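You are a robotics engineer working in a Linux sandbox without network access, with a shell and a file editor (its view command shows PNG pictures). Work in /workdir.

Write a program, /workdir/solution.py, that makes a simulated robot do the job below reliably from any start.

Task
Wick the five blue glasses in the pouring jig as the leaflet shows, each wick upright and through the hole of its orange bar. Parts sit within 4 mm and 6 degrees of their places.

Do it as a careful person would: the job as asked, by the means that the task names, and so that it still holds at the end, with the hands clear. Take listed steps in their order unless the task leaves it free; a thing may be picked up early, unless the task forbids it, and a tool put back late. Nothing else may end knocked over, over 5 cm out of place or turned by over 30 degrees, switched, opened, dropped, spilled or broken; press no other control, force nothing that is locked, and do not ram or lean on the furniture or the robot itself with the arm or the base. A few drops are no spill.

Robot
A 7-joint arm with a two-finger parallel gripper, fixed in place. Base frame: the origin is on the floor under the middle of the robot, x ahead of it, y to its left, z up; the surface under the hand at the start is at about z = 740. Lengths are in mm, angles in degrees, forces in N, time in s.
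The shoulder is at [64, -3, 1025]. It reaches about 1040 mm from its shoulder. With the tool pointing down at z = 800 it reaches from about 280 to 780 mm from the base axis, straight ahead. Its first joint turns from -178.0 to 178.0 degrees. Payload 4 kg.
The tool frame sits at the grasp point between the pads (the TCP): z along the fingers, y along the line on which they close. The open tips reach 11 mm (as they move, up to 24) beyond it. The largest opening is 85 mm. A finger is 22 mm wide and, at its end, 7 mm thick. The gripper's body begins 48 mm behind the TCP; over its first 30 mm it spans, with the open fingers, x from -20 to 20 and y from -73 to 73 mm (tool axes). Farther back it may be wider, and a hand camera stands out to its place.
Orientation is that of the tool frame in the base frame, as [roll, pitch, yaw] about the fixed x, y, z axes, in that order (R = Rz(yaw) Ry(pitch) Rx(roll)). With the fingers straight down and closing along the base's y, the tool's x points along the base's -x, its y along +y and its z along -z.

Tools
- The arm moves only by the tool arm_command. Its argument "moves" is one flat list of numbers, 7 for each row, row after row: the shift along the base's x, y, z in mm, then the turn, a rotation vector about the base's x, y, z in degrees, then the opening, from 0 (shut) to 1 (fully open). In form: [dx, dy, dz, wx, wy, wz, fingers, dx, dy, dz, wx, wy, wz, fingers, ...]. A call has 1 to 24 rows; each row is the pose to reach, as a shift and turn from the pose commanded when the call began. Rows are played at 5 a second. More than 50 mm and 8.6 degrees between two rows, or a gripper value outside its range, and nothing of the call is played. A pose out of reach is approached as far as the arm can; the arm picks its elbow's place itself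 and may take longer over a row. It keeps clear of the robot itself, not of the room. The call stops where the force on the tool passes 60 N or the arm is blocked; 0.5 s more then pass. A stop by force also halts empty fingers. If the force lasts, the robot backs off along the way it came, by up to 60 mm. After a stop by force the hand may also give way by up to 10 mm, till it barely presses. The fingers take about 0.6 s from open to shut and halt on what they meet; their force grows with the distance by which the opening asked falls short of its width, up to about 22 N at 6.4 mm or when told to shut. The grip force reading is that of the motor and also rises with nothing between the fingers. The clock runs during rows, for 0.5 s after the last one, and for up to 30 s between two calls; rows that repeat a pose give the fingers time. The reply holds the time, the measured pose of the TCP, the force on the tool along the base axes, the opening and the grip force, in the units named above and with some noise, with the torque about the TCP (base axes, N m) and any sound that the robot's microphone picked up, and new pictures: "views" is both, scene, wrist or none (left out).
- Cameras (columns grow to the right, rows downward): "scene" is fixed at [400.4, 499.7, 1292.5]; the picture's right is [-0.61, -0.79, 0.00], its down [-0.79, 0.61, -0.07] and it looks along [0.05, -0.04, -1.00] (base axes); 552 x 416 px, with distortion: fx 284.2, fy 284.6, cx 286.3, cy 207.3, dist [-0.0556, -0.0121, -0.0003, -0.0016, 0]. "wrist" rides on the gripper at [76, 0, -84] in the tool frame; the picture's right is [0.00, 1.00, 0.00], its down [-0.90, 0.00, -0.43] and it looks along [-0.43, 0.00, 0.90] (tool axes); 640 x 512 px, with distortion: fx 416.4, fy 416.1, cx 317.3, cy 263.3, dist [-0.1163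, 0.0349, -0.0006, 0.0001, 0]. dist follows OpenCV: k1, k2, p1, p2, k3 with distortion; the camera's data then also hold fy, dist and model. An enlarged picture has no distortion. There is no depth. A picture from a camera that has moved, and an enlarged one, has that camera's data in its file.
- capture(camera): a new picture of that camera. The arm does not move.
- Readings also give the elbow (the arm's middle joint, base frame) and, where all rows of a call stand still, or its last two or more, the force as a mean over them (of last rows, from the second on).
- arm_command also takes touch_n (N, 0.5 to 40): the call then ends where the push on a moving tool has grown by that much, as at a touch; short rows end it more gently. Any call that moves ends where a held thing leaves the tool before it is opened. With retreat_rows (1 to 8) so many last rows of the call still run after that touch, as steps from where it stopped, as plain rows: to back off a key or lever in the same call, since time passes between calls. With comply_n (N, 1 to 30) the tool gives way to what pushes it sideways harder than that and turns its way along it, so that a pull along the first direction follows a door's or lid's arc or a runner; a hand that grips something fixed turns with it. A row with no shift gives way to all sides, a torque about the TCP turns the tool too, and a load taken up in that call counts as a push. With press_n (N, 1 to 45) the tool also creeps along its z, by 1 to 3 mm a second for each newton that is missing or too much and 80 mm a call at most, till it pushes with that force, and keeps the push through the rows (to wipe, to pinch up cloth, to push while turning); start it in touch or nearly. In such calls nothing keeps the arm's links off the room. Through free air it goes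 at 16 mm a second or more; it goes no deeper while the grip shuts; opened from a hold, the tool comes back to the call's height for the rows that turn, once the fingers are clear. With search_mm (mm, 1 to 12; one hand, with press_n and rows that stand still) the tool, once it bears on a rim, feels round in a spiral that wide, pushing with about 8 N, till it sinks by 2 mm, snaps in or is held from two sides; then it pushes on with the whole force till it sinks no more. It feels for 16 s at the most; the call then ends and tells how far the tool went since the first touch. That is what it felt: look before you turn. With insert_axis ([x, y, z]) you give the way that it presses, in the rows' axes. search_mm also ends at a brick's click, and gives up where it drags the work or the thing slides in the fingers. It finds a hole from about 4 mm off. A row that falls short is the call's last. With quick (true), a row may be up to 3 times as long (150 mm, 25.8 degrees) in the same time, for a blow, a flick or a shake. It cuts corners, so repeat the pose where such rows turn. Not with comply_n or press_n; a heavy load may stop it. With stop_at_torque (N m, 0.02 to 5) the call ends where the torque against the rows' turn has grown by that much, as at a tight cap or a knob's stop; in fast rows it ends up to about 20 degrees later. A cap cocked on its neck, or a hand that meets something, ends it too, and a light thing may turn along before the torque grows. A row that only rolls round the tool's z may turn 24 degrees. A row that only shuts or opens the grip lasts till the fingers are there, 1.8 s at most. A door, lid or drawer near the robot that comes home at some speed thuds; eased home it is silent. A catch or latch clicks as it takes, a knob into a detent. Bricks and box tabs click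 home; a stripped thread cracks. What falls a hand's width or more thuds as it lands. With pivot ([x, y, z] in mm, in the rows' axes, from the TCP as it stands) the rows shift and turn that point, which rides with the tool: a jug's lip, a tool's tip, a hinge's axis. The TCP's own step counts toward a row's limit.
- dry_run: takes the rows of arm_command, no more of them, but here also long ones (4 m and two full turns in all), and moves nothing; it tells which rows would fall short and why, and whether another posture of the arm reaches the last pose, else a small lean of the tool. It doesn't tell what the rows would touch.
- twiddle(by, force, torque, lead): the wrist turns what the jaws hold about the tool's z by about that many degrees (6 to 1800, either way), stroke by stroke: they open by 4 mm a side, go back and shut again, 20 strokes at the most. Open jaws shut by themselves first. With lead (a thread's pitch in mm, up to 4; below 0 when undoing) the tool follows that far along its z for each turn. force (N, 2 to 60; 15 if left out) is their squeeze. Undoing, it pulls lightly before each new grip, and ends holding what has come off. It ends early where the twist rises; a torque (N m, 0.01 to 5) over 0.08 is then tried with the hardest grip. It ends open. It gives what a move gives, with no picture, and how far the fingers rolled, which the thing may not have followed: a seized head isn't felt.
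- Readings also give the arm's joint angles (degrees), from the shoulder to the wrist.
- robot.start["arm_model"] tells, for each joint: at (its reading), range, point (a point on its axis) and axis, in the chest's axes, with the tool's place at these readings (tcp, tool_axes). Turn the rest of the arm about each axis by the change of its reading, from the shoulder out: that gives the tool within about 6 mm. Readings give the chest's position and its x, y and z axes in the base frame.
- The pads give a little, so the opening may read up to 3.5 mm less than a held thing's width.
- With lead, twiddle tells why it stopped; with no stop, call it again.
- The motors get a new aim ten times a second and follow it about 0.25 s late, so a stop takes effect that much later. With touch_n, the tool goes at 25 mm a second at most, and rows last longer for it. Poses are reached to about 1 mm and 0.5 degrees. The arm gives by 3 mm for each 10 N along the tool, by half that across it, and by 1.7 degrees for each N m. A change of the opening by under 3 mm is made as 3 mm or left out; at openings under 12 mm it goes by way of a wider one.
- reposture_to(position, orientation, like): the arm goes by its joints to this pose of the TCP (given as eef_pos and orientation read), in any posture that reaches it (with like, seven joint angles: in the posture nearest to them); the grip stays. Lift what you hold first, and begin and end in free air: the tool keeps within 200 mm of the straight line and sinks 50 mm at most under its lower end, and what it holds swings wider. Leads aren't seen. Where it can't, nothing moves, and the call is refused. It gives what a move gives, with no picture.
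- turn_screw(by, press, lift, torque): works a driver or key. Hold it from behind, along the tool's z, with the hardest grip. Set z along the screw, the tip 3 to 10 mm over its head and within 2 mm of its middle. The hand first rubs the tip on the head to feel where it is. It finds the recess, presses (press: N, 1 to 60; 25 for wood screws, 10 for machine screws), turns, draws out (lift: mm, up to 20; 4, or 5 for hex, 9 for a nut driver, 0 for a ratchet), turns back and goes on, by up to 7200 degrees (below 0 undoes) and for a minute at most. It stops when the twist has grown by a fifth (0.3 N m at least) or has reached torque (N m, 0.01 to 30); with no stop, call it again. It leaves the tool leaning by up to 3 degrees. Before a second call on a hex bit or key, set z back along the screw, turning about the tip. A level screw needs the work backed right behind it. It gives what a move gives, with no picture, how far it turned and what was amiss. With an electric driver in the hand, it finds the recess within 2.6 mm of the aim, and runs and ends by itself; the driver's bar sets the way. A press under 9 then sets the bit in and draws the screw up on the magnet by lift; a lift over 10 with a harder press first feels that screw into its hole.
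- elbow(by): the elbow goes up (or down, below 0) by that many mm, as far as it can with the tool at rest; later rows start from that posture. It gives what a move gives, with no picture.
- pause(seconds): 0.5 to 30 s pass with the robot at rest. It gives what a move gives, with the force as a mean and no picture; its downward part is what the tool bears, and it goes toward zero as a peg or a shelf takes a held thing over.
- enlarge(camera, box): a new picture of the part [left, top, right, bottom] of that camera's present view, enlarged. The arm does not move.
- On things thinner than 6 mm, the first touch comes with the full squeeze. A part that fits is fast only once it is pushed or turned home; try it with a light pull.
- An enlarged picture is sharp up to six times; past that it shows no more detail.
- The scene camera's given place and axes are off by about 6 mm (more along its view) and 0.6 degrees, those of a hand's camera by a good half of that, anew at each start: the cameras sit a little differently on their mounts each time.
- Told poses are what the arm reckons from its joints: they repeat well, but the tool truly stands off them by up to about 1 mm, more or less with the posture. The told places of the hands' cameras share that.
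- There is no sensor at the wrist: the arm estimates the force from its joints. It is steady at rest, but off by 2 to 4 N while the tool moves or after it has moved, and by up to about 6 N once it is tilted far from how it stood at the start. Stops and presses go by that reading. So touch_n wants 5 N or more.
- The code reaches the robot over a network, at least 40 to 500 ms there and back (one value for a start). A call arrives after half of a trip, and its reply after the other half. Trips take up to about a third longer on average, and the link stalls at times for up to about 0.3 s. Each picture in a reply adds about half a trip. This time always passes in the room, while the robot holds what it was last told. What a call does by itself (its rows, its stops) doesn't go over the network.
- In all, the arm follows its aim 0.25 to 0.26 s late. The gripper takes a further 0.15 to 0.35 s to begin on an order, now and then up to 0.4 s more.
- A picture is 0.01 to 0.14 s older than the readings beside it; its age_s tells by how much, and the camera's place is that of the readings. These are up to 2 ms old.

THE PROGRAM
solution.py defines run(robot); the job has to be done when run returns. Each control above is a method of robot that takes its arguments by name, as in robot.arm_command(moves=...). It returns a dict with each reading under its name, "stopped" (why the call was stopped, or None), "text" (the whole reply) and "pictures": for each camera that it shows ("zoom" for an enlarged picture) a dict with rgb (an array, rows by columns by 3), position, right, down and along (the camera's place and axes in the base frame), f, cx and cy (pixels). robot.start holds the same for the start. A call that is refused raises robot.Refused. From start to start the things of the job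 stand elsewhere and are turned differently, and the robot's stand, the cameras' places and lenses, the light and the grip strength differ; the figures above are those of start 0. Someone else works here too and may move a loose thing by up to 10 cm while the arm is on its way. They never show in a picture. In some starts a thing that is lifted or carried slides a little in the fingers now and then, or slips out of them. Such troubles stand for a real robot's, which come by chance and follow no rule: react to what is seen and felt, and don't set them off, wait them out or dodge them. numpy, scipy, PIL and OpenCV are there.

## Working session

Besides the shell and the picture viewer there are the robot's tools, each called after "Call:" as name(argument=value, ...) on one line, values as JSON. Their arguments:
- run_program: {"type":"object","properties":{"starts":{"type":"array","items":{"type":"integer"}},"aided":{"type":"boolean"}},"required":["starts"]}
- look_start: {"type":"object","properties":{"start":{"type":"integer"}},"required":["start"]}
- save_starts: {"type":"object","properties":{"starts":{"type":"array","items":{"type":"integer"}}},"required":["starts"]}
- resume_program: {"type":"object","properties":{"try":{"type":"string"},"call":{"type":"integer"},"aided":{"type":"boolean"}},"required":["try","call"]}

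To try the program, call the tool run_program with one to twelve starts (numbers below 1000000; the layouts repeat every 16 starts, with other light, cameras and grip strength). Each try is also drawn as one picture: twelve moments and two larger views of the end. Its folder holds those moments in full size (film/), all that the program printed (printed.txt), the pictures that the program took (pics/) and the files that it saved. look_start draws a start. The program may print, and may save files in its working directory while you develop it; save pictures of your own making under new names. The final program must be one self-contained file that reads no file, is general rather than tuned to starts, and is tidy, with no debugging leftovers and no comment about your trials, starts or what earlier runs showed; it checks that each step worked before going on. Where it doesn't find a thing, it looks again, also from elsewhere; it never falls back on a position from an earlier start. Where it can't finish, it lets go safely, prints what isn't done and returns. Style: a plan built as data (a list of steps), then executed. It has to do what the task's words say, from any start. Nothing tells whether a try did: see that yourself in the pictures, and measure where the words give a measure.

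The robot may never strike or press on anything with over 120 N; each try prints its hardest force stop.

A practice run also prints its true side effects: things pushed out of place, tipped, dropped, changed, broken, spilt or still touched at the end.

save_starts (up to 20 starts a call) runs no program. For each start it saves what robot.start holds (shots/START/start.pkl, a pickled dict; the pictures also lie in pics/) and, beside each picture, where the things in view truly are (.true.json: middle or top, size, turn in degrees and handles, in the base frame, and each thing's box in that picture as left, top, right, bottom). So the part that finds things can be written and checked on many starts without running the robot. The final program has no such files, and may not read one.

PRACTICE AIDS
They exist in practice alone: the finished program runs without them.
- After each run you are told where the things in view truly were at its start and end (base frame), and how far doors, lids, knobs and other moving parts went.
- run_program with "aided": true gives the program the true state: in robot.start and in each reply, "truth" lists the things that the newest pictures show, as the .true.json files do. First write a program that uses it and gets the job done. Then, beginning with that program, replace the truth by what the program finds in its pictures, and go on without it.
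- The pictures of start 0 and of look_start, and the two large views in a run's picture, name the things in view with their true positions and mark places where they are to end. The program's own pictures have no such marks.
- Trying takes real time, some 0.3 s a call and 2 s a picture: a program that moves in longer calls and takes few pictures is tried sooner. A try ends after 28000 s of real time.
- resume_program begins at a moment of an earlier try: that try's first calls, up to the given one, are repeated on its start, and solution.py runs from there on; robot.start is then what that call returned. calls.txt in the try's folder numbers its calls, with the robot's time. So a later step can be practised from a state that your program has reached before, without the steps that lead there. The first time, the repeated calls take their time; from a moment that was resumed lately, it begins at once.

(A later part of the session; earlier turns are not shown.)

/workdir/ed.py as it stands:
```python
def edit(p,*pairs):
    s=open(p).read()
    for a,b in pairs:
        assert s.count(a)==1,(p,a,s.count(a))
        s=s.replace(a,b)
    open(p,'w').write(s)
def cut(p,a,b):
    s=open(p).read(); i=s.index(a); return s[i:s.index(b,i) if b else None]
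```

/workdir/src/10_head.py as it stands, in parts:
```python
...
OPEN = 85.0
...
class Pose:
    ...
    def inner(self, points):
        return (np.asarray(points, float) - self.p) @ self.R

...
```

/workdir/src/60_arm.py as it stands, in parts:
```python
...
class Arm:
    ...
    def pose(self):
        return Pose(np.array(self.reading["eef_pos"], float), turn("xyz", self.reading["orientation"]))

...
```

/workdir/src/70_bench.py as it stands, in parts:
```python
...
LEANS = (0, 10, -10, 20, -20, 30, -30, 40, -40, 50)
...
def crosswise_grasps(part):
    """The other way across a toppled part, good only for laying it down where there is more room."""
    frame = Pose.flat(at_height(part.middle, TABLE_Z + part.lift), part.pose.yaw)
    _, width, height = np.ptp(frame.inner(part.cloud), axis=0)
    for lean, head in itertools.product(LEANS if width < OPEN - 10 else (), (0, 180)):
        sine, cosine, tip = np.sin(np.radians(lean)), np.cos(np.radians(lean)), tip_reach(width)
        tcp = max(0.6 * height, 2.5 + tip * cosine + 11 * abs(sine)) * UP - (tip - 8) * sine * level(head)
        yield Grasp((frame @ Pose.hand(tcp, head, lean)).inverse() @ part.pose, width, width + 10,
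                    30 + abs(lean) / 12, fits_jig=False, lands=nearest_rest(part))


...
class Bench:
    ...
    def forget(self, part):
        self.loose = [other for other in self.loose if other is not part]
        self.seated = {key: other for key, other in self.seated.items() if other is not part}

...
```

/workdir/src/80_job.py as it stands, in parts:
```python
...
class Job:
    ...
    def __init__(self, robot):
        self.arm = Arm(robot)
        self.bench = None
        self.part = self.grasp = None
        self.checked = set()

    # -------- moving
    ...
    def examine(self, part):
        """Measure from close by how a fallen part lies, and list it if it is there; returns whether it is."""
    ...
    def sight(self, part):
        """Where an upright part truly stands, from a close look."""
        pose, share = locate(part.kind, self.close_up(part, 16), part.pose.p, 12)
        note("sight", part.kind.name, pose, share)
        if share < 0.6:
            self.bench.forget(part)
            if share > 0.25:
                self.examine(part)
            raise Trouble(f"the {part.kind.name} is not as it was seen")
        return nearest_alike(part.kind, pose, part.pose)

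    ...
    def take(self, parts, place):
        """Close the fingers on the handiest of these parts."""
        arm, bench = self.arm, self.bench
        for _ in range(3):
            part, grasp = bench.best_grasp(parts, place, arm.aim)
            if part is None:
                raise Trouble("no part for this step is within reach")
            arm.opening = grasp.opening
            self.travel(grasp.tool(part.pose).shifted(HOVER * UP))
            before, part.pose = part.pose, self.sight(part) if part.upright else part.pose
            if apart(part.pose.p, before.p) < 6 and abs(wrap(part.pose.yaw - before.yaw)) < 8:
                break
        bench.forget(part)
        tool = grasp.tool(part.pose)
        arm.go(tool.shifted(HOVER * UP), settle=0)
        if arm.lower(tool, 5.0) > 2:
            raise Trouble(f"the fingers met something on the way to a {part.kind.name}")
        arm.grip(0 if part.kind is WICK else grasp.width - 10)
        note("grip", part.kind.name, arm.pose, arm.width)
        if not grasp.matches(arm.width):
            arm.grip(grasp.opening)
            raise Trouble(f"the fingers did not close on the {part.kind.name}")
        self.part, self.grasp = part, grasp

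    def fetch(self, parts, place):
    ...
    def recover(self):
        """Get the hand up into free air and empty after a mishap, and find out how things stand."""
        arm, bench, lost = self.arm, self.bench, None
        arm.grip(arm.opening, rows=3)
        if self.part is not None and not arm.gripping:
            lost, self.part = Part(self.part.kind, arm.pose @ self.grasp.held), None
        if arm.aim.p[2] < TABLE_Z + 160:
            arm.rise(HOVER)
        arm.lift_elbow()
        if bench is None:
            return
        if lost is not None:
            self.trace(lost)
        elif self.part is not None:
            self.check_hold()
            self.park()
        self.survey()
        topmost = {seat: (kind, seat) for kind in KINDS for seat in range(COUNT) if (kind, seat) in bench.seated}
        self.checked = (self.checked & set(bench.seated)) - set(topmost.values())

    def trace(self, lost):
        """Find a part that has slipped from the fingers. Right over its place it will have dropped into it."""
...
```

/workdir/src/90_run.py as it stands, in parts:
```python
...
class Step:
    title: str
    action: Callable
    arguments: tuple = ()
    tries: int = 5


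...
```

```bash
cd /workdir; python rep.py 018 | cut -c1-170; cat seg.py
```

```text
== 018_start248
   #26 t69 elbow 20.72 6.82 [0.1 -0.0 -0.4|0.0 -0.0 0.1]
   #46 t102 STOP stopped in row 5: the held thing left the tool; the commanded pose is now the measured one
   #46 t102 PRINT glass at seat 4: stopped in row 5: the held thing left the tool; the commanded pose is now the measured one
   #56 t118 HUNT glass -141.02 4 [355.3 510.3 759.5|84.0 0.0 -95.4] 0.64
   #62 t135 elbow 34.39 3.39 [-0.1 0.1 0.2|-0.0 0.1 0.1]
   #66 t141 elbow 29.69 4.79 [0.3 0.3 0.4|0.1 0.2 -0.0]
   #74 t150 EXAMINE glass 5 [355.5 509.3 759.5|84.0 0.0 -95.7] 0.73
   #96 t200 elbow 23.85 4.05 [0.3 -0.2 -0.5|-0.2 -0.1 -0.1]
   #156 t312 put glass [294.2 534.0 741.0|-0.0 0.0 -135.1] -2.01
   #164 t331 elbow 51.98 5.98 [0.0 -0.3 0.0|0.1 -0.2 0.2]
   #168 t337 elbow 20.05 4.05 [-0.2 0.1 -0.1|0.1 -0.1 -0.0]
   #176 t346 EXAMINE glass 5 [293.1 534.7 740.0|-0.0 -0.0 -63.2] 0.98
   #188 t375 elbow 28.08 4.08 [0.9 -0.3 0.1|0.0 -0.0 0.0]
   #238 t468 elbow 21.70 4.70 [-0.1 0.0 0.1|-0.0 -0.2 0.2]
   #289 t557 STOP stopped in row 7: the held thing left the tool; the commanded pose is now the measured one
   #289 t557 PRINT wick at seat 1: stopped in row 7: the held thing left the tool; the commanded pose is now the measured one
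   #300 t577 HUNT wick 298.76 4 [462.0 466.4 740.0|0.0 0.0 -26.1] 0.41
   #306 t600 elbow 42.43 3.53 [0.1 -0.2 -0.2|0.0 -0.1 -0.0]
   #313 t611 elbow 54.96 4.26 [0.2 -0.0 0.2|0.1 -0.1 -0.0]
   #318 t615 EXAMINE wick 5 [458.7 470.1 740.0|0.0 0.0 0.0] 0.22
   #402 t776 elbow 20.18 4.38 [0.6 -0.1 0.0|-0.2 0.3 -0.0]
   #416 t804 elbow 45.30 4.30 [-0.0 0.3 -0.3|0.1 0.3 -0.0]
   #438 t844 elbow 28.36 5.06 [0.2 -0.2 0.1|0.0 -0.0 0.3]
   #461 t887 elbow 110.99 6.99 [0.2 0.8 -0.1|0.2 -0.1 0.0]
   #466 t895 put bar [598.0 158.6 739.3|0.1 0.1 -44.9] -3.73
   #470 t906 elbow 36.16 5.96 [-0.5 -0.4 -0.1|-0.1 -0.1 -0.0]
   #481 t928 elbow 21.93 4.13 [0.4 -0.7 -0.0|-0.1 -0.1 -0.2]
   #483 held bar [ 0.3 -0.1 -1.1  0.  -0.  -0. ] 0.72  err [ 0.1  0.3 -0.4] tilt 0.1/0 dyaw 0.2
   #507 t962 PRINT Done.
   #507 t962 real time 1075.05 cpu 122.39
== 018_start249
   #12 t36 elbow 41.14 5.14 [0.0 0.1 -0.6|0.1 0.2 0.3]
   #113 held glass [ 3.2  1.1 -1.3  0.9 -3.2 -0.4] 0.91  err [-1.2  1.1  0.4] tilt 3.3/3 dyaw -0.4
   #117 t245 put glass [527.2 343.7 750.5|-0.2 0.2 45.4] 4.34
   #117 t245 PRINT glass at seat 1: the glass met something above its place
   #121 held glass [ 2.3  2.1 -3.5  0.4 -2.4  0.3] 0.91  err [-1.2  1.1 -0. ] tilt 2.2/2 dyaw -0.4
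   #140 t292 elbow 22.09 3.99 [0.1 0.5 -0.6|0.0 0.2 -0.1]
   #177 held wick [-0.  -0.   0.1  0.   0.  -0. ] 0.62  err [0.6 0.6 0.1] tilt 0.2/0 dyaw 0.0
   #204 t407 put wick [686.4 184.5 755.3|0.1 -0.2 -59.6] 2.13
   #240 held wick [ 0.2  0.1  0.1  0.  -0.  -0.1] 0.47  err [ 1.4 -0.4 -0.3] tilt 0.0/0 dyaw 0.0
   #296 t601 elbow 23.72 5.72 [0.3 -0.4 0.5|-0.3 0.2 -0.1]
   #307 t624 elbow 20.77 7.07 [-0.0 0.6 -0.1|-0.1 0.1 -0.1]
   #351 t719 elbow 43.61 4.31 [0.0 0.2 0.4|-0.0 0.1 -0.1]
   #377 t767 put bar [456.4 230.3 739.9|-0.2 0.3 -112.3] -3.13
   #391 t799 elbow 24.70 5.40 [0.7 -0.1 -0.6|-0.0 0.3 0.1]
   #417 t836 PRINT Done.
   #417 t836 real time 932.73 cpu 73.95
== 018_start250
   #178 t342 elbow 24.65 3.55 [-0.3 -0.2 0.1|-0.0 0.2 0.0]
   #255 t485 elbow 20.01 5.21 [0.2 0.5 0.5|-0.1 0.1 -0.1]
   #277 t529 elbow 30.42 3.52 [0.4 0.3 0.4|-0.1 -0.2 -0.1]
   #279 held bar [-0.3 -0.2 -0.1  0.   0.   0. ] 0.78  err [-0.7  0.1 -1.7] tilt 0.2/0 dyaw 0.1
   #307 t590 elbow 22.58 4.38 [-0.5 0.1 -0.4|0.3 0.1 -0.1]
   #318 held bar [-0.3 -0.2 -0.3  0.  -0.  -0.3] 0.88  err [ 0.4 -0.1 -2.1] tilt 0.1/7 dyaw -0.5
   #322 held bar [ 0.3  1.2 -0.2  5.4 -0.8  0. ] 0.98  err [ 0.2  0.6 -1.6] tilt 5.4/7 dyaw -0.3
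   #325 t622 put bar [561.0 124.1 738.3|-0.2 0.1 -45.1] -4.74
   #365 t684 PRINT Done.
   #365 t684 real time 827.97 cpu 74.30
== 018_start251
   #12 t35 elbow 53.33 4.73 [0.0 0.1 -0.4|0.2 0.0 0.3]
   #28 t76 elbow 28.65 3.55 [0.3 -0.2 -0.2|0.1 -0.0 -0.0]
   #52 held glass [-0.4  0.   0.1  0.   0.   4.2] 0.94  err [ 1.5 -0.2  0.4] tilt 0.2/2 dyaw -0.9
   #100 t213 elbow 30.47 3.67 [-0.1 -0.2 0.2|-0.2 0.2 -0.2]
   #131 held wick [ 0.2  0.6 -0.2  0.  -0.  -0. ] 0.65  err [0.4 0.1 0.6] tilt 0.2/0 dyaw 0.0
   #141 t290 elbow 27.38 4.18 [0.3 -0.3 -0.2|0.0 0.1 0.3]
   #164 t335 elbow 22.64 5.54 [0.3 -0.7 0.2|-0.1 0.0 0.2]
   #256 t505 PRINT bar at seat 4: the fingers met something on the way to a bar
   #268 t535 elbow 62.53 6.63 [0.4 1.4 0.3|0.6 -0.1 -0.0]
   #302 t587 elbow 25.87 3.97 [-0.1 -0.5 0.2|0.0 0.0 -0.0]
   #316 held bar [-0.  -0.1 -0.2  0.   0.  -0.1] 0.74  err [ 0.5 -0.4 -1. ] tilt 0.2/0 dyaw 0.2
   #337 held bar [-0.2  0.4 -2.7  4.1 -0.1 -0.2] 0.86  err [ 0.9 -0.8 -0.5] tilt 4.0/4 dyaw 0.4
   #357 t693 elbow 110.51 4.61 [0.3 0.9 -0.0|-0.1 0.0 0.2]
   #359 held bar [-0.3 -0.  -0.8 -0.  -0.1  0.1] 1.0  err [ 1.6 -0.7  0.1] tilt 0.0/4 dyaw -0.1
   #384 t727 PRINT Done.
   #384 t727 real time 857.28 cpu 91.43
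== 018_start252
   #15 t40 elbow 36.06 6.26 [0.2 -0.1 -0.1|0.1 -0.1 -0.1]
   #61 t132 sight glass [328.6 620.7 740.0|0.0 0.0 20.0] 0.00
   #61 t132 PRINT glass at seat 3: the glass is not as it was seen
   #71 t160 elbow 27.89 4.79 [-0.4 0.0 -0.1|-0.2 0.0 -0.0]
   #96 t202 elbow 20.40 20.30 [-0.2 -0.5 0.1|-0.2 0.0 0.4]
   #200 t392 elbow 22.42 9.52 [0.0 -0.3 0.0|-0.0 0.0 -0.3]
   #279 held bar [ 0.1  0.3 -0.1 -0.  -0.   0.1] 0.74  err [-0.7  0.8 -1. ] tilt 0.3/0 dyaw 0.0
   #322 held bar [-0.1 -0.3 -0.2  0.  -0.  -0. ] 0.76  err [-0.2  0.5 -1.5] tilt 0.3/0 dyaw 0.2
   #329 t657 elbow 21.37 3.27 [0.2 -0.6 0.7|0.1 0.0 0.2]
   #369 t720 PRINT Done.
   #369 t720 real time 841.76 cpu 78.12
== 018_start253
   #17 t57 elbow 24.04 6.04 [0.5 -0.1 -0.6|0.0 -0.1 -0.1]
   #130 held wick [ 0.4 -0.2 -0.1 -0.  -0.   0.1] 0.7  err [ 0.5 -0.9 -0.1] tilt 0.0/0 dyaw 0.0
   #213 held wick [-0.1 -0.3 -0.1 -0.1  0.   0.1] 0.78  err [-0.6 -0.8 -0.1] tilt 0.5/0 dyaw 0.0
   #229 t487 sight bar [354.9 378.4 740.0|0.0 -0.0 56.0] 0.79
   #280 held bar [-0.3  1.6  2.3 10.9  0.7  0.3] 0.75  err [ 0.6 -0.4  1.5] tilt 10.9/0 dyaw 0.6
   #300 held bar [ 0.3 -1.4  1.5 -8.4 -0.6  0.4] 0.75  err [0.9 0.6 0.9] tilt 8.4/0 dyaw 0.5
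   #320 t678 elbow 25.99 3.19 [-0.5 -0.1 0.4|-0.1 0.1 0.3]
   #325 t687 put bar [590.8 165.7 739.2|-0.0 -0.1 134.7] -3.80
   #339 t720 elbow 21.02 5.92 [-0.1 0.5 -0.2|0.1 -0.3 -0.3]
   #366 t760 PRINT Done.
   #366 t760 real time 871.79 cpu 70.99
== 018_start254
   #26 t66 elbow 34.11 4.31 [0.1 -0.1 -0.2|-0.1 0.1 0.0]
   #70 t147 elbow 26.72 3.62 [0.2 -0.3 0.1|-0.1 -0.3 0.4]
   #120 t231 elbow 20.65 5.75 [0.4 0.8 0.3|-0.0 -0.1 0.2]
   #122 t231 inspect glass [-0.1 0.1 -0.0|-0.0 -0.0 85.6] 1.00 [0.0 0.0 7.0|0.0 0.0 -0.0] 0.00
   #122 t231 ADJUST glass 0
   #197 t371 elbow 23.68 4.58 [0.4 -0.1 -0.1|0.2 0.0 0.0]
   #230 held wick [-0.3  0.1 -0.2  0.   0.  -0. ] 0.65  err [ 0.5  0.2 -0.4] tilt 0.4/0 dyaw 0.0
   #275 held bar [-0.  -0.4 -0.6 -0.  -0.  -0. ] 0.78  err [ 0.2  0.7 -1.1] tilt 0.1/0 dyaw 0.0
   #303 t574 elbow 24.25 6.45 [-0.1 0.3 0.0|0.1 -0.1 -0.2]
   #318 t615 elbow 32.02 4.12 [0.2 -0.1 -0.4|-0.1 0.3 -0.1]
   #320 held bar [ 0.1  0.4 -0.2  0.  -0.  -0. ] 0.78  err [-0.2 -0.  -1. ] tilt 0.3/0 dyaw 0.0
   #340 t658 elbow 26.60 4.60 [-0.7 -0.2 -0.4|0.1 -0.1 0.1]
   #342 held bar [ 0.2  0.6 -1.2 -0.  -0.   0. ] 1.0  err [ 0.6 -0.6 -0.2] tilt 0.1/4 dyaw 0.0
   #367 t691 PRINT Done.
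   #367 t691 real time 866.40 cpu 87.06
== 018_start255
   #15 t39 elbow 24.61 7.41 [0.2 0.2 -0.3|-0.1 0.1 -0.1]
   #128 held wick [-0.2 -0.3  0.1 -0.   0.   0. ] 0.69  err [-0.1 -0.9 -0.3] tilt 0.3/0 dyaw 0.0
   #233 t440 elbow 28.04 5.14 [0.3 -0.2 -0.1|-0.1 0.2 -0.1]
   #340 t615 PRINT Done.
   #340 t615 real time 728.11 cpu 71.28
== 018_start256
   #15 t40 elbow 21.45 6.75 [-0.0 0.4 0.3|0.1 0.0 0.0]
   #49 t109 elbow 25.18 2.48 [-0.2 0.0 0.1|0.3 -0.2 0.2]
   #91 t182 elbow 39.24 4.44 [-0.8 -0.2 -0.5|0.0 -0.1 -0.1]
   #114 t225 elbow 20.06 5.06 [0.2 -0.2 0.0|-0.1 -0.1 0.3]
   #350 t645 PRINT Done.
   #350 t645 real time 753.55 cpu 62.50
== 018_start257
   #22 t73 PRINT glass at seat 5: the fingers did not close on the glass
   #42 t126 elbow 68.90 4.70 [0.5 -0.6 0.1|-0.1 -0.1 0.1]
   #87 t226 elbow 23.83 5.73 [0.1 -0.2 -0.3|-0.2 0.2 0.3]
   #147 held wick [ 0.4  0.5 -0.   0.  -0.  -0.1] 0.7  err [ 0.8  0.1 -0.6] tilt 0.1/0 dyaw 0.0
   #242 t571 elbow 41.84 3.64 [0.4 -0.0 0.1|0.1 0.1 -0.1]
   #256 t604 elbow 39.93 3.93 [-0.0 -0.5 -0.5|0.2 0.1 -0.3]
   #370 t849 PRINT Done.
   #370 t849 real time 917.46 cpu 78.14
== 018_start258
   #28 t75 elbow 20.95 5.15 [0.5 -0.2 -0.2|0.0 -0.0 0.1]
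   #71 t155 elbow 33.38 4.48 [0.1 -0.2 0.4|0.0 -0.3 0.2]
   #94 t196 elbow 32.01 7.11 [0.0 0.0 0.3|-0.1 0.1 -0.2]
   #207 t417 elbow 22.08 5.18 [0.1 -0.2 0.3|0.0 -0.1 -0.2]
   #218 held wick [-11.7   3.8 -38.6   0.9   5.1   0.1] 0.58  err [ -6.5   3.9 -39.5] tilt 5.5/0 dyaw 0.0
   #250 t505 elbow 24.48 5.68 [-0.0 0.3 0.3|-0.1 -0.2 0.1]
   #277 t561 elbow 24.34 4.54 [0.2 0.1 -0.3|-0.0 -0.0 0.0]
   #289 t591 elbow 58.43 5.63 [0.3 -0.2 -0.4|-0.1 -0.1 0.1]
   #291 held bar [ 0.2 -0.2 -0.1 -0.   0.  -0. ] 0.79  err [ 0.4 -0.1 -1. ] tilt 0.1/0 dyaw -0.1
   #319 t654 elbow 36.16 5.36 [0.6 -0.2 -0.2|-0.1 -0.1 0.0]
   #343 t709 elbow 22.10 5.20 [-0.3 0.0 -0.1|-0.1 0.1 -0.2]
   #361 t730 PRINT Done.
   #361 t730 real time 856.78 cpu 71.36
== 018_start259
   #12 t34 elbow 45.19 5.29 [-1.0 0.1 -0.2|0.0 0.1 0.1]
   #96 t203 PRINT glass at seat 2: the fingers did not close on the glass
   #107 t230 elbow 22.48 4.38 [-0.3 0.3 -0.4|0.2 -0.1 -0.1]
   #145 t284 STOP stopped in row 6: the held thing left the tool; the commanded pose is now the measured one
   #145 t284 PRINT glass at seat 1: stopped in row 6: the held thing left the tool; the commanded pose is now the measured one
   #155 t299 HUNT glass -252.60 4 [432.6 519.6 740.0|0.0 0.0 -7.7] 0.74
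   #164 t322 elbow 20.34 5.64 [-0.3 0.4 -0.1|-0.2 0.2 -0.2]
   #168 t328 elbow 56.00 3.80 [-0.3 0.2 0.2|0.1 0.2 0.0]
   #173 t331 EXAMINE glass 5 [432.3 519.9 740.0|-0.0 0.0 -7.4] 0.85
   #198 t379 STOP stopped in row 9: the held thing left the tool; the commanded pose is now the measured one
   #198 t379 PRINT glass at seat 1: stopped in row 9: the held thing left the tool; the commanded pose is now the measured one
   #208 t394 HUNT glass -292.16 4 [387.2 481.7 759.5|84.0 -0.0 -42.7] 0.56
   #216 t414 elbow 20.20 4.10 [0.1 0.3 -0.8|-0.1 0.0 -0.0]
   #224 t423 EXAMINE glass 5 [386.5 482.3 759.9|81.6 0.0 -42.9] 0.64
   #239 t477 elbow 39.08 5.38 [0.4 0.1 -0.1|-0.1 0.2 0.1]
   #255 t496 PRINT glass at seat 1: the fingers did not close on the glass
   #285 t617 HUNT glass 0 4 None 0.00
   #293 t630 HUNT glass -300 4 [384.7 479.2 759.5|84.0 0.0 -42.9] 0.59
   #301 t650 elbow 25.42 4.62 [0.2 0.2 -0.0|0.1 0.0 -0.1]
   #309 t658 EXAMINE glass 5 [383.8 480.5 759.5|84.0 0.0 -41.3] 0.71
   #326 t687 PRINT glass at seat 1: the fingers did not close on the glass
   #356 t806 HUNT glass 0 4 None 0.00
   #364 t819 HUNT glass -300 4 [379.6 479.0 759.5|84.0 0.0 -42.5] 0.58
   #379 t846 EXAMINE glass 5 [380.4 479.0 759.5|84.0 0.0 -42.8] 0.70
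   #396 t875 PRINT glass at seat 1: the fingers did not close on the glass
   #398 t881 PRINT Not done: glass at seat 1; wick at seat 5; wick at seat 4; wick at seat 3; wick at seat 2; wick at seat 1; bar at seat 5; bar at seat 4; bar at seat 3;
   #398 t881 real time 1059.81 cpu 257.25
import sys,json,glob,numpy as np
d=glob.glob(f'/workdir/runs/{sys.argv[1]}*')[0]; a,b=int(sys.argv[2]),int(sys.argv[3]); name=sys.argv[4] if len(sys.argv)>4 else None
N={}
for l in open(d+'/notes.txt'):
    if l.startswith('#'): N.setdefault(int(l.split()[0][1:]),[]).append(l.rstrip()[:150])
last=None
for r in map(json.loads,open(d+'/truth.log')):
    if a<=r[0]<=b:
        if r[3] is not None and r[1]=='arm_command': print(r[0],r[2],r[3],r[4],'w',r[5],'F',r[6],[round(q) for q in r[7]] if len(sys.argv)>5 else '')
        if name and r[9]:
            T=[(np.round(t['centre']).astype(int).tolist(),t['tilt']) for t in r[9] if name in t['name']]
            T=[t for t in T if t[0][2] not in (803,807,776) or t[1]>1]
            if T!=last: print('      truth',T); last=T
        for l in N.get(r[0],[]): print('    ',l)/workdir/rep.py:19: RuntimeWarning: invalid value encountered in arccos
  t=min(T,key=lambda t:np.linalg.norm(t['centre']-c)); err=c-t['centre']; tilt=np.degrees(np.arccos(M[2,2]))
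```

```bash
cd /workdir && python seg.py 018_start257 14 26 glass; echo; python seg.py 018_start259 88 98 glass; echo;  python seg.py 018_start259 138 147 glass; echo; python seg.py 018_start259 172 200 glass | grep -v elbow; echo; python seg.py 018_start259 236 258 glass
```

```text
14 44.6 [702.4, 89.5, 887.7] [-179.9, 0.2, -44.8] w 85.3 F [-1.1, -0.4, 0.1] 
      truth [([284, 291, 770], 0), ([361, 351, 770], 0), ([466, 234, 770], 0), ([422, 401, 770], 0), ([332, 448, 770], 0)]
     #15 t45 mount [2.3943, -3.1622, -3.8402, -0.0072, -0.0452, 0.2085, -0.0028] [597.6 202.2 740.0|0.0 0.0 -45.0]
16 61.3 [282.9, 291.1, 862.3] [180.0, 0.1, -15.2] w 66.3 F [0.7, -1.2, 0.2] 
     #18 t61 sight glass [283.6 291.0 740.0|-0.0 0.0 14.7] 0.97
19 64.5 [282.9, 291.1, 862.3] [180.0, 0.1, -15.2] w 66.3 F [0.8, -1.2, 0.4] 
20 68.2 [283.9, 291.1, 792.2] [180.0, 0.2, -15.2] w 66.0 F [0.1, -1.9, 0.3] 
21 70.7 [283.8, 291.0, 791.9] [180.0, 0.2, -15.2] w 40.1 F [0.0, -1.6, 0.3] 
     #21 t71 grip glass [283.8 291.0 791.9|180.0 0.2 -15.2] 40.10
22 73.0 [283.8, 291.0, 791.9] [180.0, 0.2, -15.2] w 66.0 F [0.0, -1.7, 0.2] 
     #22 t73 PRINT glass at seat 5: the fingers did not close on the glass
23 74.6 [283.8, 291.0, 791.9] [180.0, 0.2, -15.2] w 66.0 F [0.1, -1.8, 0.3] 
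24 77.6 [283.1, 290.6, 862.6] [180.0, 0.1, -15.2] w 66.0 F [-0.8, -0.9, -0.3] 
25 81.3 [350.3, 349.5, 1061.4] [-179.9, -24.9, 45.1] w 85.3 F [-1.5, -1.2, -0.1] 
      truth [([212, 343, 770], 0), ([361, 351, 770], 0), ([466, 234, 770], 0), ([422, 401, 770], 0), ([332, 448, 770], 0)]

      truth [([395, 605, 770], 0), ([412, 364, 770], 0)]
     #89 t190 inspect glass [0.4 -0.0 0.0|-0.0 -0.0 44.4] 0.98 [0.0 0.0 7.0|0.0 0.0 0.0] 0.00
90 194.2 [412.1, 364.0, 862.4] [-179.9, 0.2, 173.2] w 65.6 F [-0.9, 0.9, 0.9] 
     #92 t194 sight glass [411.7 364.6 740.0|0.0 -0.0 7.9] 0.97
93 195.8 [412.2, 364.0, 862.4] [-179.9, 0.2, 173.2] w 65.6 F [-0.5, 0.8, 1.0] 
94 199.2 [411.7, 364.7, 791.8] [-179.9, 0.2, 173.2] w 65.6 F [-0.5, 0.7, 0.1] 
95 201.2 [411.7, 364.6, 791.8] [-179.9, 0.2, 173.2] w 40.8 F [-0.5, 0.7, 0.4] 
     #95 t201 grip glass [411.7 364.6 791.8|-179.9 0.2 173.2] 40.80
96 203.2 [411.7, 364.6, 791.8] [-179.9, 0.2, 173.2] w 66.8 F [-0.7, 0.8, 0.2] 
     #96 t203 PRINT glass at seat 2: the fingers did not close on the glass
97 204.4 [411.7, 364.6, 791.8] [-179.9, 0.2, 173.2] w 66.8 F [-0.5, 0.7, 0.1] 
98 207.1 [411.7, 365.0, 862.0] [-179.9, 0.2, 173.2] w 66.8 F [0.5, -0.8, 0.5] 

      truth [([395, 605, 770], 0)]
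     #138 t272 sight glass [394.7 604.7 740.0|0.0 0.0 14.7] 0.97
139 273.6 [394.1, 604.3, 861.9] [-179.9, 0.2, -45.2] w 66.0 F [1.1, -1.6, 0.3] 
140 276.9 [394.4, 604.0, 791.8] [180.0, 0.2, -45.2] w 66.0 F [-0.1, 0.5, 0.7] 
141 278.9 [394.5, 604.0, 792.3] [-179.9, 0.2, -45.2] w 50.4 F [-0.7, 0.8, 0.6] 
     #141 t279 grip glass [394.5 604.0 792.3|-179.9 0.2 -45.2] 50.40
142 281.5 [394.5, 604.8, 862.0] [180.0, 0.1, -45.2] w 50.4 F [0.8, -0.3, -0.4] 
      truth [([394, 605, 840], 0)]
     #144 t282 held glass [-0.3 0.1 -0.1|0.0 0.0 0.3] 0.91 [394.1 604.9 809.9|0.1 0.1 15.1] 50.40
145 283.8 [448.1, 479.3, 865.8] [-179.6, 0.6, -28.7] w 40.8 F [-0.7, -0.3, 0.5] 
     #145 t284 STOP stopped in row 6: the held thing left the tool; the commanded pose is now the measured one
     #145 t284 PRINT glass at seat 1: stopped in row 6: the held thing left the tool; the commanded pose is now the measured one
146 285.0 [448.1, 479.3, 865.6] [-179.8, 0.4, -28.8] w 40.8 F [-0.1, 0.4, 1.9] 
147 287.6 [447.9, 479.4, 935.7] [-179.8, 0.4, -28.8] w 40.8 F [0.1, -0.2, 0.3] 

      truth [([432, 520, 770], 0)]
     #173 t331 EXAMINE glass 5 [432.3 519.9 740.0|-0.0 0.0 -7.4] 0.85
174 341.9 [349.3, 420.3, 1061.1] [179.7, -25.0, 45.1] w 85.2 F [-0.2, 1.4, -0.5] 
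176 345.1 [547.6, 222.4, 1061.5] [179.8, -25.0, 45.2] w 85.2 F [-1.3, 0.9, -0.1] 
178 348.5 [759.8, 10.1, 1061.1] [179.8, -25.0, 45.2] w 85.2 F [-0.9, 1.5, 1.9] 
180 357.7 [707.4, 162.7, 917.7] [180.0, -12.1, -44.9] w 85.2 F [-0.2, -1.0, 1.7] 
     #182 t358 inspect glass [0.6 -0.3 0.0|0.0 0.0 45.1] 0.98 [0.0 0.0 7.0|0.0 0.0 0.0] 0.00
183 360.2 [654.3, 215.4, 917.1] [180.0, -12.1, -44.9] w 85.2 F [-0.4, -0.3, 1.0] 
     #185 t360 inspect glass [0.0 -0.6 0.0|-0.0 -0.0 45.6] 0.98 [0.0 0.0 7.0|0.0 0.0 0.0] 0.00
186 362.7 [601.2, 268.1, 917.6] [180.0, -12.1, -44.8] w 85.2 F [1.0, -0.8, 0.7] 
     #188 t363 inspect glass [0.8 -0.9 0.0|0.0 -0.0 44.6] 0.98 [0.0 0.0 7.0|0.0 0.0 0.0] 0.00
189 365.1 [548.4, 320.9, 917.8] [180.0, -12.1, -44.9] w 85.2 F [0.5, -0.4, -0.4] 
     #191 t365 inspect glass [0.2 -0.0 0.0|0.0 0.0 45.2] 0.99 [0.0 0.0 7.0|0.0 0.0 0.0] 0.00
192 369.8 [431.7, 519.5, 862.3] [-180.0, -0.2, -37.6] w 66.0 F [-1.4, 2.2, 2.0] 
     #194 t370 sight glass [432.0 519.9 740.0|-0.0 -0.0 37.3] 0.97
195 371.4 [431.8, 519.5, 862.4] [-180.0, -0.2, -37.6] w 66.0 F [-1.4, 2.2, 1.9] 
196 374.8 [431.9, 519.2, 791.5] [179.9, -0.2, -37.6] w 66.0 F [1.3, 0.6, 0.5] 
197 377.0 [432.0, 519.4, 792.3] [179.9, -0.2, -37.6] w 48.8 F [1.1, 0.4, 0.7] 
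     #197 t377 grip glass [432.0 519.4 792.3|179.9 -0.2 -37.6] 48.80
198 379.2 [431.3, 519.3, 861.1] [179.9, -0.2, -37.6] w 38.0 F [-0.2, -0.6, 0.7] 
     #198 t379 STOP stopped in row 9: the held thing left the tool; the commanded pose is now the measured one
     #198 t379 PRINT glass at seat 1: stopped in row 9: the held thing left the tool; the commanded pose is now the measured one
199 380.4 [431.3, 519.6, 860.6] [-180.0, -0.2, -37.6] w 40.8 F [0.3, -0.6, 1.4] 
200 383.0 [430.9, 518.9, 931.0] [-180.0, -0.2, -37.6] w 40.8 F [0.3, -0.1, 1.9] 

      truth [([367, 462, 762], 83)]
237 473.5 [707.9, 162.2, 917.3] [179.8, -12.2, -45.1] w 85.2 F [0.4, 0.8, 0.8] 
238 474.9 [707.9, 162.3, 917.7] [179.9, -12.1, -44.9] w 85.2 F [0.4, 0.8, 0.7] 
     #239 t477 elbow 39.08 5.38 [0.4 0.1 -0.1|-0.1 0.2 0.1]
     #241 t477 inspect glass [0.7 -0.3 0.0|0.0 0.0 45.1] 0.98 [0.0 0.0 7.0|0.0 0.0 0.0] 0.00
242 479.3 [654.1, 215.1, 917.8] [179.9, -12.1, -44.9] w 85.2 F [0.3, -0.1, 0.7] 
     #244 t479 inspect glass [0.1 -0.8 0.0|-0.0 -0.0 45.6] 0.98 [0.0 0.0 7.0|0.0 0.0 0.0] 0.00
245 481.9 [601.1, 268.6, 917.4] [179.9, -12.1, -44.9] w 85.2 F [0.9, -0.3, 1.0] 
     #247 t482 inspect glass [0.6 -1.1 0.0|-0.0 -0.0 44.5] 0.99 [0.0 0.0 7.0|0.0 0.0 0.0] 0.00
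248 484.3 [548.0, 322.0, 917.5] [179.9, -12.1, -44.9] w 85.2 F [0.9, -0.9, 0.6] 
     #250 t484 inspect glass [0.1 0.2 0.0|0.0 -0.0 45.1] 0.98 [0.0 0.0 7.0|0.0 0.0 0.0] 0.00
251 487.7 [366.2, 460.9, 843.3] [180.0, 0.1, -42.9] w 76.5 F [0.7, 1.3, 0.6] 
252 488.7 [366.2, 460.9, 843.2] [180.0, 0.1, -42.9] w 76.5 F [0.7, 1.1, 0.5] 
253 492.1 [366.4, 460.2, 773.3] [180.0, 0.1, -42.9] w 76.5 F [0.0, -0.5, 0.6] 
254 493.9 [366.5, 460.3, 773.8] [-179.9, 0.1, -42.9] w 58.4 F [0.3, -1.0, 1.1] 
     #254 t494 grip glass [366.5 460.3 773.8|-179.9 0.1 -42.9] 58.40
255 495.9 [366.5, 460.3, 773.8] [-179.9, 0.1, -42.9] w 75.6 F [0.6, -0.5, 0.9] 
     #255 t496 PRINT glass at seat 1: the fingers did not close on the glass
256 497.1 [366.5, 460.3, 773.8] [-179.9, 0.1, -42.9] w 75.6 F [0.6, -0.6, 1.0] 
257 499.7 [365.7, 460.6, 843.8] [-179.9, 0.1, -42.9] w 75.6 F [0.3, -1.0, 1.7] 
258 503.7 [349.6, 420.0, 1061.8] [-180.0, -25.0, 45.1] w 85.2 F [-0.5, 1.1, 0.5] 
```

```bash
cd /workdir && python seg.py 018_start251 248 258 bar; echo; python seg.py 018_start248 283 292 wick; python seg.py 018_start248 316 345 wick | grep -v "^3"; echo; python seg.py 018_start249 106 124 glass
```

```text
248 493.6 [629.0, 241.5, 916.8] [179.8, -11.9, 135.1] w 85.3 F [0.9, -0.3, -1.5] 
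      truth [([353, 270, 747], 0), ([533, 106, 747], 0), ([480, 258, 747], 0), ([783, 73, 747], 0)]
     #250 t494 inspect bar [0.0 0.7 -0.0|-0.0 -0.0 -0.0] 0.97 [-0.4 -1.7 -46.0|0.2 1.4 -90.0] 0.88
251 498.8 [353.4, 270.0, 828.5] [179.9, -10.4, 136.1] w 85.3 F [-1.0, -0.9, -0.1] 
     #253 t499 sight bar [353.0 269.9 740.0|0.0 -0.0 46.1] 1.00
254 500.6 [353.4, 269.0, 828.6] [179.9, -10.3, 136.1] w 85.3 F [-1.1, 0.0, -0.4] 
255 504.2 [353.9, 268.9, 767.1] [179.4, -10.3, 136.3] w 85.3 F [0.0, 2.1, -0.1] 
256 505.4 [354.1, 270.0, 767.0] [179.6, -9.8, 136.2] w 85.3 F [0.2, -1.7, 0.1] 
     #256 t505 PRINT bar at seat 4: the fingers met something on the way to a bar
257 506.7 [354.0, 269.5, 767.4] [-179.9, -9.8, 136.2] w 85.3 F [-0.6, 0.5, 0.9] 
258 509.3 [353.7, 269.1, 836.8] [-179.6, -9.8, 136.1] w 85.3 F [-0.4, 1.4, -1.9] 

283 548.1 [812.5, 204.1, 899.7] [-179.6, 20.1, -136.3] w 21.9 F [0.2, 0.2, 0.7] 
      truth [([812, 204, 794], 0), ([674, 443, 883], 0)]
     #285 t548 sight wick [812.8 204.8 744.0|-0.0 0.0 -5.3] 0.89
286 549.8 [812.3, 205.3, 900.3] [179.9, 20.0, -140.6] w 21.9 F [0.1, 0.1, 0.3] 
287 553.2 [812.1, 205.6, 829.2] [179.8, 20.0, -140.6] w 21.9 F [0.2, 0.8, 0.5] 
288 555.4 [812.2, 205.4, 829.5] [179.9, 20.0, -140.6] w 2.4 F [0.3, 0.7, 0.7] 
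     #288 t555 grip wick [812.2 205.4 829.5|179.9 20.0 -140.6] 2.40
289 557.2 [812.2, 204.8, 899.9] [179.9, 20.0, -140.6] w 0.0 F [0.2, 1.2, 1.3] 
     #289 t557 STOP stopped in row 7: the held thing left the tool; the commanded pose is now the measured one
     #289 t557 PRINT wick at seat 1: stopped in row 7: the held thing left the tool; the commanded pose is now the measured one
290 558.4 [812.2, 204.9, 900.0] [179.8, 20.0, -140.6] w 0.0 F [0.1, 1.3, 1.3] 
291 561.0 [812.0, 205.0, 969.5] [179.9, 20.0, -140.6] w 0.0 F [-0.4, 0.0, -0.6] 
292 565.8 [657.2, 198.6, 1025.4] [179.8, -7.1, -28.3] w 85.2 F [-0.6, 0.2, -1.1] 
      truth [([813, 204, 794], 0), ([674, 443, 883], 0)]
     #318 t615 EXAMINE wick 5 [458.7 470.1 740.0|0.0 0.0 0.0] 0.22
     #328 t644 inspect glass [0.7 -1.0 0.0|-0.0 -0.0 45.1] 0.99 [0.0 0.0 7.0|0.0 0.0 -0.0] 0.00
     #331 t648 inspect wick [-1.1 0.5 -0.0|0.0 -0.0 45.1] 0.97 [-2.4 0.4 0.0|0.1 -2.0 -0.0] 1.00
     #334 t651 inspect wick [0.6 0.5 -0.0|0.0 -0.0 45.1] 0.97 [-1.8 0.5 -0.0|0.1 -1.4 -0.0] 0.91
     #337 t653 inspect wick [-0.4 -0.2 -0.0|0.0 -0.0 45.1] 0.97 [-1.9 -0.3 0.0|0.1 -1.6 -0.0] 0.97
     #340 t656 inspect wick [-0.6 -0.5 0.0|0.0 -0.0 45.1] 0.97 [-2.2 -0.5 -0.0|0.2 -1.8 -0.0] 0.94
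     #343 t661 sight wick [813.4 204.7 744.0|-0.0 0.0 -0.6] 0.90

106 225.8 [430.2, 530.4, 791.7] [179.8, -0.3, -48.8] w 66.3 F [1.7, -0.7, 1.2] 
107 228.0 [430.1, 530.4, 791.7] [179.9, -0.3, -48.8] w 48.3 F [2.2, -0.5, 1.0] 
     #107 t228 grip glass [430.1 530.4 791.7|179.9 -0.3 -48.8] 48.30
108 230.7 [430.0, 530.3, 861.8] [179.9, -0.3, -48.8] w 48.3 F [1.9, -0.2, -0.1] 
      truth [([431, 530, 840], 0)]
     #110 t231 held glass [-0.1 0.1 1.4|0.0 0.0 0.0] 0.86 [429.9 530.0 811.2|-0.3 0.1 41.2] 48.30
111 235.1 [527.3, 343.6, 866.4] [-180.0, -0.1, -45.0] w 48.3 F [3.1, 1.2, 0.9] 
      truth [([529, 344, 844], 3)]
     #113 t235 held glass [3.2 1.1 -1.3|0.9 -3.2 -0.4] 0.91 [528.7 346.6 814.4|0.8 -3.2 44.6] 48.30
114 237.5 [527.5, 342.6, 867.9] [176.6, -1.1, -44.2] w 48.3 F [2.6, 0.8, 0.5] 
115 240.8 [527.2, 343.8, 806.1] [176.6, -1.1, -44.2] w 48.3 F [2.3, 0.6, -0.3] 
116 242.9 [527.6, 343.7, 802.6] [176.6, -1.1, -44.2] w 48.3 F [0.9, -1.2, 0.8] 
117 244.6 [527.4, 343.6, 802.6] [176.6, -1.1, -44.2] w 48.3 F [3.1, 0.8, 1.3] 
     #117 t245 put glass [527.2 343.7 750.5|-0.2 0.2 45.4] 4.34
     #117 t245 PRINT glass at seat 1: the glass met something above its place
118 245.9 [527.0, 343.2, 802.4] [176.6, -1.1, -44.2] w 48.3 F [2.2, 1.5, 0.8] 
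119 248.7 [527.6, 342.8, 872.5] [176.6, -1.1, -44.3] w 48.3 F [0.3, 0.5, -0.4] 
      truth [([528, 344, 847], 2)]
     #121 t249 held glass [2.3 2.1 -3.5|0.4 -2.4 0.3] 0.91 [527.5 346.0 817.0|0.2 -2.2 45.6] 48.30
122 252.4 [387.2, 369.9, 868.3] [174.6, -1.1, -45.3] w 48.3 F [0.7, 0.9, -0.5] 
      truth [([384, 373, 841], 1)]
     #124 t252 held glass [0.0 1.6 0.1|-0.0 -0.0 -0.2] 0.89 [384.7 372.8 812.9|0.2 -0.2 44.3] 48.30
```

```bash
cd /workdir && python seg.py 018_start251 250 275 bar j | cut -c1-200; grep -n "" runs/018_start251/calls.txt | sed -n 254,258p | cut -c1-400; python seg.py 018_start259 200 236 bar | grep truth | head -3
```

```text
      truth [([353, 270, 747], 0), ([533, 106, 747], 0), ([480, 258, 747], 0), ([783, 73, 747], 0)]
     #250 t494 inspect bar [0.0 0.7 -0.0|-0.0 -0.0 -0.0] 0.97 [-0.4 -1.7 -46.0|0.2 1.4 -90.0] 0.88
251 498.8 [353.4, 270.0, 828.5] [179.9, -10.4, 136.1] w 85.3 F [-1.0, -0.9, -0.1] [18, 34, -24, 112, 5, 38, 94]
     #253 t499 sight bar [353.0 269.9 740.0|0.0 -0.0 46.1] 1.00
254 500.6 [353.4, 269.0, 828.6] [179.9, -10.3, 136.1] w 85.3 F [-1.1, 0.0, -0.4] [17, 34, -24, 112, 5, 38, 94]
255 504.2 [353.9, 268.9, 767.1] [179.4, -10.3, 136.3] w 85.3 F [0.0, 2.1, -0.1] [19, 41, -22, 114, 8, 28, 93]
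256 505.4 [354.1, 270.0, 767.0] [179.6, -9.8, 136.2] w 85.3 F [0.2, -1.7, 0.1] [20, 41, -21, 114, 8, 28, 92]
     #256 t505 PRINT bar at seat 4: the fingers met something on the way to a bar
257 506.7 [354.0, 269.5, 767.4] [-179.9, -9.8, 136.2] w 85.3 F [-0.6, 0.5, 0.9] [20, 41, -21, 114, 8, 29, 92]
258 509.3 [353.7, 269.1, 836.8] [-179.6, -9.8, 136.1] w 85.3 F [-0.4, 1.4, -1.9] [17, 33, -25, 111, 6, 40, 93]
259 514.0 [278.6, 491.1, 1061.0] [-179.4, -25.0, 44.7] w 85.3 F [-1.2, 0.7, 0.6] [86, 16, 18, 91, 6, 51, -27]
260 515.0 [278.6, 491.1, 1061.1] [-179.4, -25.1, 44.7] w 85.3 F [-1.2, 0.7, 0.6] [86, 16, 18, 91, 6, 51, -27]
      truth [([403, 317, 747], 0), ([533, 106, 747], 0), ([480, 258, 747], 0), ([783, 73, 747], 0)]
262 518.2 [476.9, 293.3, 1061.2] [-179.4, -25.1, 44.8] w 85.3 F [0.9, 1.1, -2.5] [49, 11, 22, 97, -15, 49, 24]
264 521.8 [688.9, 80.6, 1060.7] [-179.5, -25.0, 44.8] w 85.3 F [0.5, 0.7, -0.7] [12, 33, 26, 65, -36, 71, 61]
266 531.2 [583.2, 285.4, 917.4] [-179.4, -12.0, -45.1] w 85.3 F [-0.3, 1.4, -0.6] [62, 53, 62, 70, -36, 73, -52]
267 532.6 [583.0, 285.5, 917.3] [-179.4, -11.9, -45.0] w 85.3 F [-0.7, 1.2, -0.1] [62, 53, 62, 70, -36, 73, -52]
     #268 t535 elbow 62.53 6.63 [0.4 1.4 0.3|0.6 -0.1 -0.0]
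     #270 t535 inspect wick [0.2 0.2 0.0|0.0 -0.0 45.2] 0.97 [-1.4 0.4 0.0|-0.1 -1.2 0.0] 0.94
271 537.5 [530.4, 338.9, 917.4] [-179.4, -11.9, -45.0] w 85.3 F [0.4, 0.4, -0.1] [54, 42, 22, 72, -4, 66, -80]
     #273 t538 inspect wick [-0.9 -0.1 0.0|0.0 -0.0 45.2] 0.97 [-2.0 0.1 0.0|-0.0 -1.7 0.0] 1.00
274 540.0 [477.8, 392.5, 917.1] [-179.4, -11.9, -45.0] w 85.3 F [-1.3, 1.8, -0.4] [61, 43, 22, 71, -3, 68, -88]
254:254 500.6 s arm_command
255:255 504.2 s arm_command
256:256 505.4 s arm_command
257:257 506.7 s arm_command
258:258 509.3 s arm_command
      truth [([314, 495, 747], 0), ([654, 23, 747], 0), ([482, 248, 747], 0), ([835, 189, 747], 0), ([724, 101, 747], 0)]
```

```bash
cd /workdir && python - <<'E'
from ed import *
edit('src/70_bench.py',
('''    _, width, height = np.ptp(frame.inner(part.cloud), axis=0)
    for lean, head in itertools.product(LEANS if width < OPEN - 10 else (), (0, 180)):
''','''    _, span, height = np.ptp(frame.inner(part.cloud), axis=0)
    width = part.kind.size[np.abs(frame.R[:, 1] @ part.pose.R).argmax()]
    for lean, head in itertools.product(LEANS if span < OPEN - 10 else (), (0, 180)):
'''),
("@ part.pose, width, width + 10,","@ part.pose, width, span + 10,"))
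edit('src/80_job.py',
("        self.part = self.grasp = None\n        self.checked = set()\n","        self.part = self.grasp = self.missed = None\n        self.checked = set()\n"),
('''        bench.forget(part)
        tool = grasp.tool(part.pose)
''','''        bench.forget(part)
        self.missed, tool = part, grasp.tool(part.pose)
'''),
("        self.part, self.grasp = part, grasp\n","        self.part, self.grasp, self.missed = part, grasp, None\n"),
('''        if lost is not None:
            self.trace(lost)
        elif self.part is not None:
''','''        missed, self.missed = self.missed, None
        if lost is not None:
            self.trace(lost)
        elif missed is not None and missed.astray:
            self.examine(missed)
        elif self.part is not None:
'''))
edit('src/90_run.py',("tries: int = 5","tries: int = 8"))
E
./build.sh; (timeout 560 python t34.py 1 24 > o1.txt 2>&1 & timeout 560 python t34.py 2 24 > o2.txt 2>&1; wait); cat o1.txt o2.txt
```

```text
1753 solution.py
7 glass 84 [15.0, -99.0] -1 0>0:84 33>-51:0 3s
1 wick 95 [-151.0, -131.0] 93 45>-49:0 1s
14 bar 90 [105.0, -117.0] 135 0>0:90 -36>53:0 3s
1 glass 84 [-10.0, -130.0] 176 0>0:84 -33>51:0 2s
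8 wick 95 [-214.0, 101.0] 145 -14>-14:95 3>3:95 3>3:95 3>3:95 STILL 5s
11 bar 180 [225.0, -146.0] 109 -36>54:90 -45>44:0 2s
7 glass 84 [141.0, -143.0] 161 -6>-6:84 -30>53:0 1s
7 wick 95 [-23.0, -117.0] 80 47>-47:0 1s
2 bar 90 [-280.0, -101.0] -117 -6>-6:90 -6>-6:90 -6>-6:90 -6>-6:90 STILL 3s
7 glass 84 [-4.0, -113.0] -102 -33>51:0 1s
15 wick 95 [-222.0, -138.0] 63 -42>52:0 1s
11 bar 180 [-231.0, -56.0] 34 0>0:180 -36>54:-90 -36>53:0 2s
14 glass 84 [-288.0, -129.0] 78 -30>53:0 1s
6 wick 95 [-232.0, -121.0] 168 -12>-12:95 -42>52:0 2s
15 bar 90 [-286.0, -133.0] -13 -8>-9:90 -36>53:0 2s
6 glass 84 [-262.0, -107.0] 100 -30>53:0 1s
7 wick 95 [39.0, -133.0] 19 -2>-2:95 45>-49:0 3s
13 bar 180 [-273.0, -132.0] 29 -36>54:-90 -5>-5:-90 -5>-5:-90 -5>-5:-90 STILL 3s
7 glass 84 [-1.0, -71.0] 63 9>10:84 -30>53:0 2s
7 wick 95 [268.0, -99.0] 172 NOGRASP 1s
11 bar 90 [-174.0, -66.0] -165 0>0:90 -36>53:0 2s
2 glass 84 [205.0, -99.0] 37 0>0:84 -33>50:0 2s
0 wick 95 [-172.0, -107.0] -30 -5>-5:95 45>-49:0 3s
6 bar 180 [-243.0, -52.0] 164 -6>-6:180 -36>54:90 -9>-9:90 -36>53:0 3s
13 glass 84 [-268.0, -79.0] -123 0>0:84 -36>48:0 2s
4 wick 95 [-213.0, -38.0] -119 5>5:95 -42>53:0 2s
15 bar 90 [-73.0, -101.0] 125 0>0:90 -36>53:0 2s
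9 glass 84 [-238.0, -123.0] 73 33>-51:0 1s
7 wick 95 [200.0, -36.0] -39 NOGRASP 1s
7 bar 180 [-242.0, -140.0] -107 -36>54:-90 -36>53:0 2s
9 glass 84 [-64.0, -99.0] 62 39>-45:0 1s
7 wick 95 [244.0, 45.0] -153 NOGRASP 1s
14 bar 90 [-293.0, -73.0] 4 -5>-5:90 -5>-5:90 -5>-5:90 -5>-5:90 STILL 3s
9 glass 84 [-236.0, -135.0] -7 0>0:84 -30>53:0 1s
5 wick 95 [-115.0, -137.0] 140 45>-49:0 1s
15 bar 180 [4.0, -148.0] 53 45>-45:-90 45>-45:0 2s
15 glass 84 [-14.0, -132.0] 112 30>29:84 -30>53:0 4s
5 wick 95 [174.0, -61.0] 132 -5>-6:95 -42>52:0 2s
6 bar 90 [-268.0, -27.0] -54 -36>53:0 1s
5 glass 84 [123.0, -122.0] -47 -27>-27:84 33>-51:0 1s
6 wick 95 [234.0, -84.0] 59 44>-49:0 2s
12 bar 180 [-182.0, -92.0] -70 -36>54:90 -36>53:0 2s
13 glass 84 [-294.0, -99.0] 5 -5>-5:84 33>-51:0 1s
4 wick 95 [-163.0, -106.0] -150 -15>-15:95 -42>52:0 2s
7 bar 90 [-270.0, -64.0] -92 -36>53:0 1s
15 glass 84 [-37.0, -111.0] -27 0>0:84 -30>53:0 2s
0 wick 95 [-245.0, -100.0] -62 -42>53:0 1s
10 bar 180 [-149.0, -144.0] -117 -36>54:90 -36>53:0 2s
```

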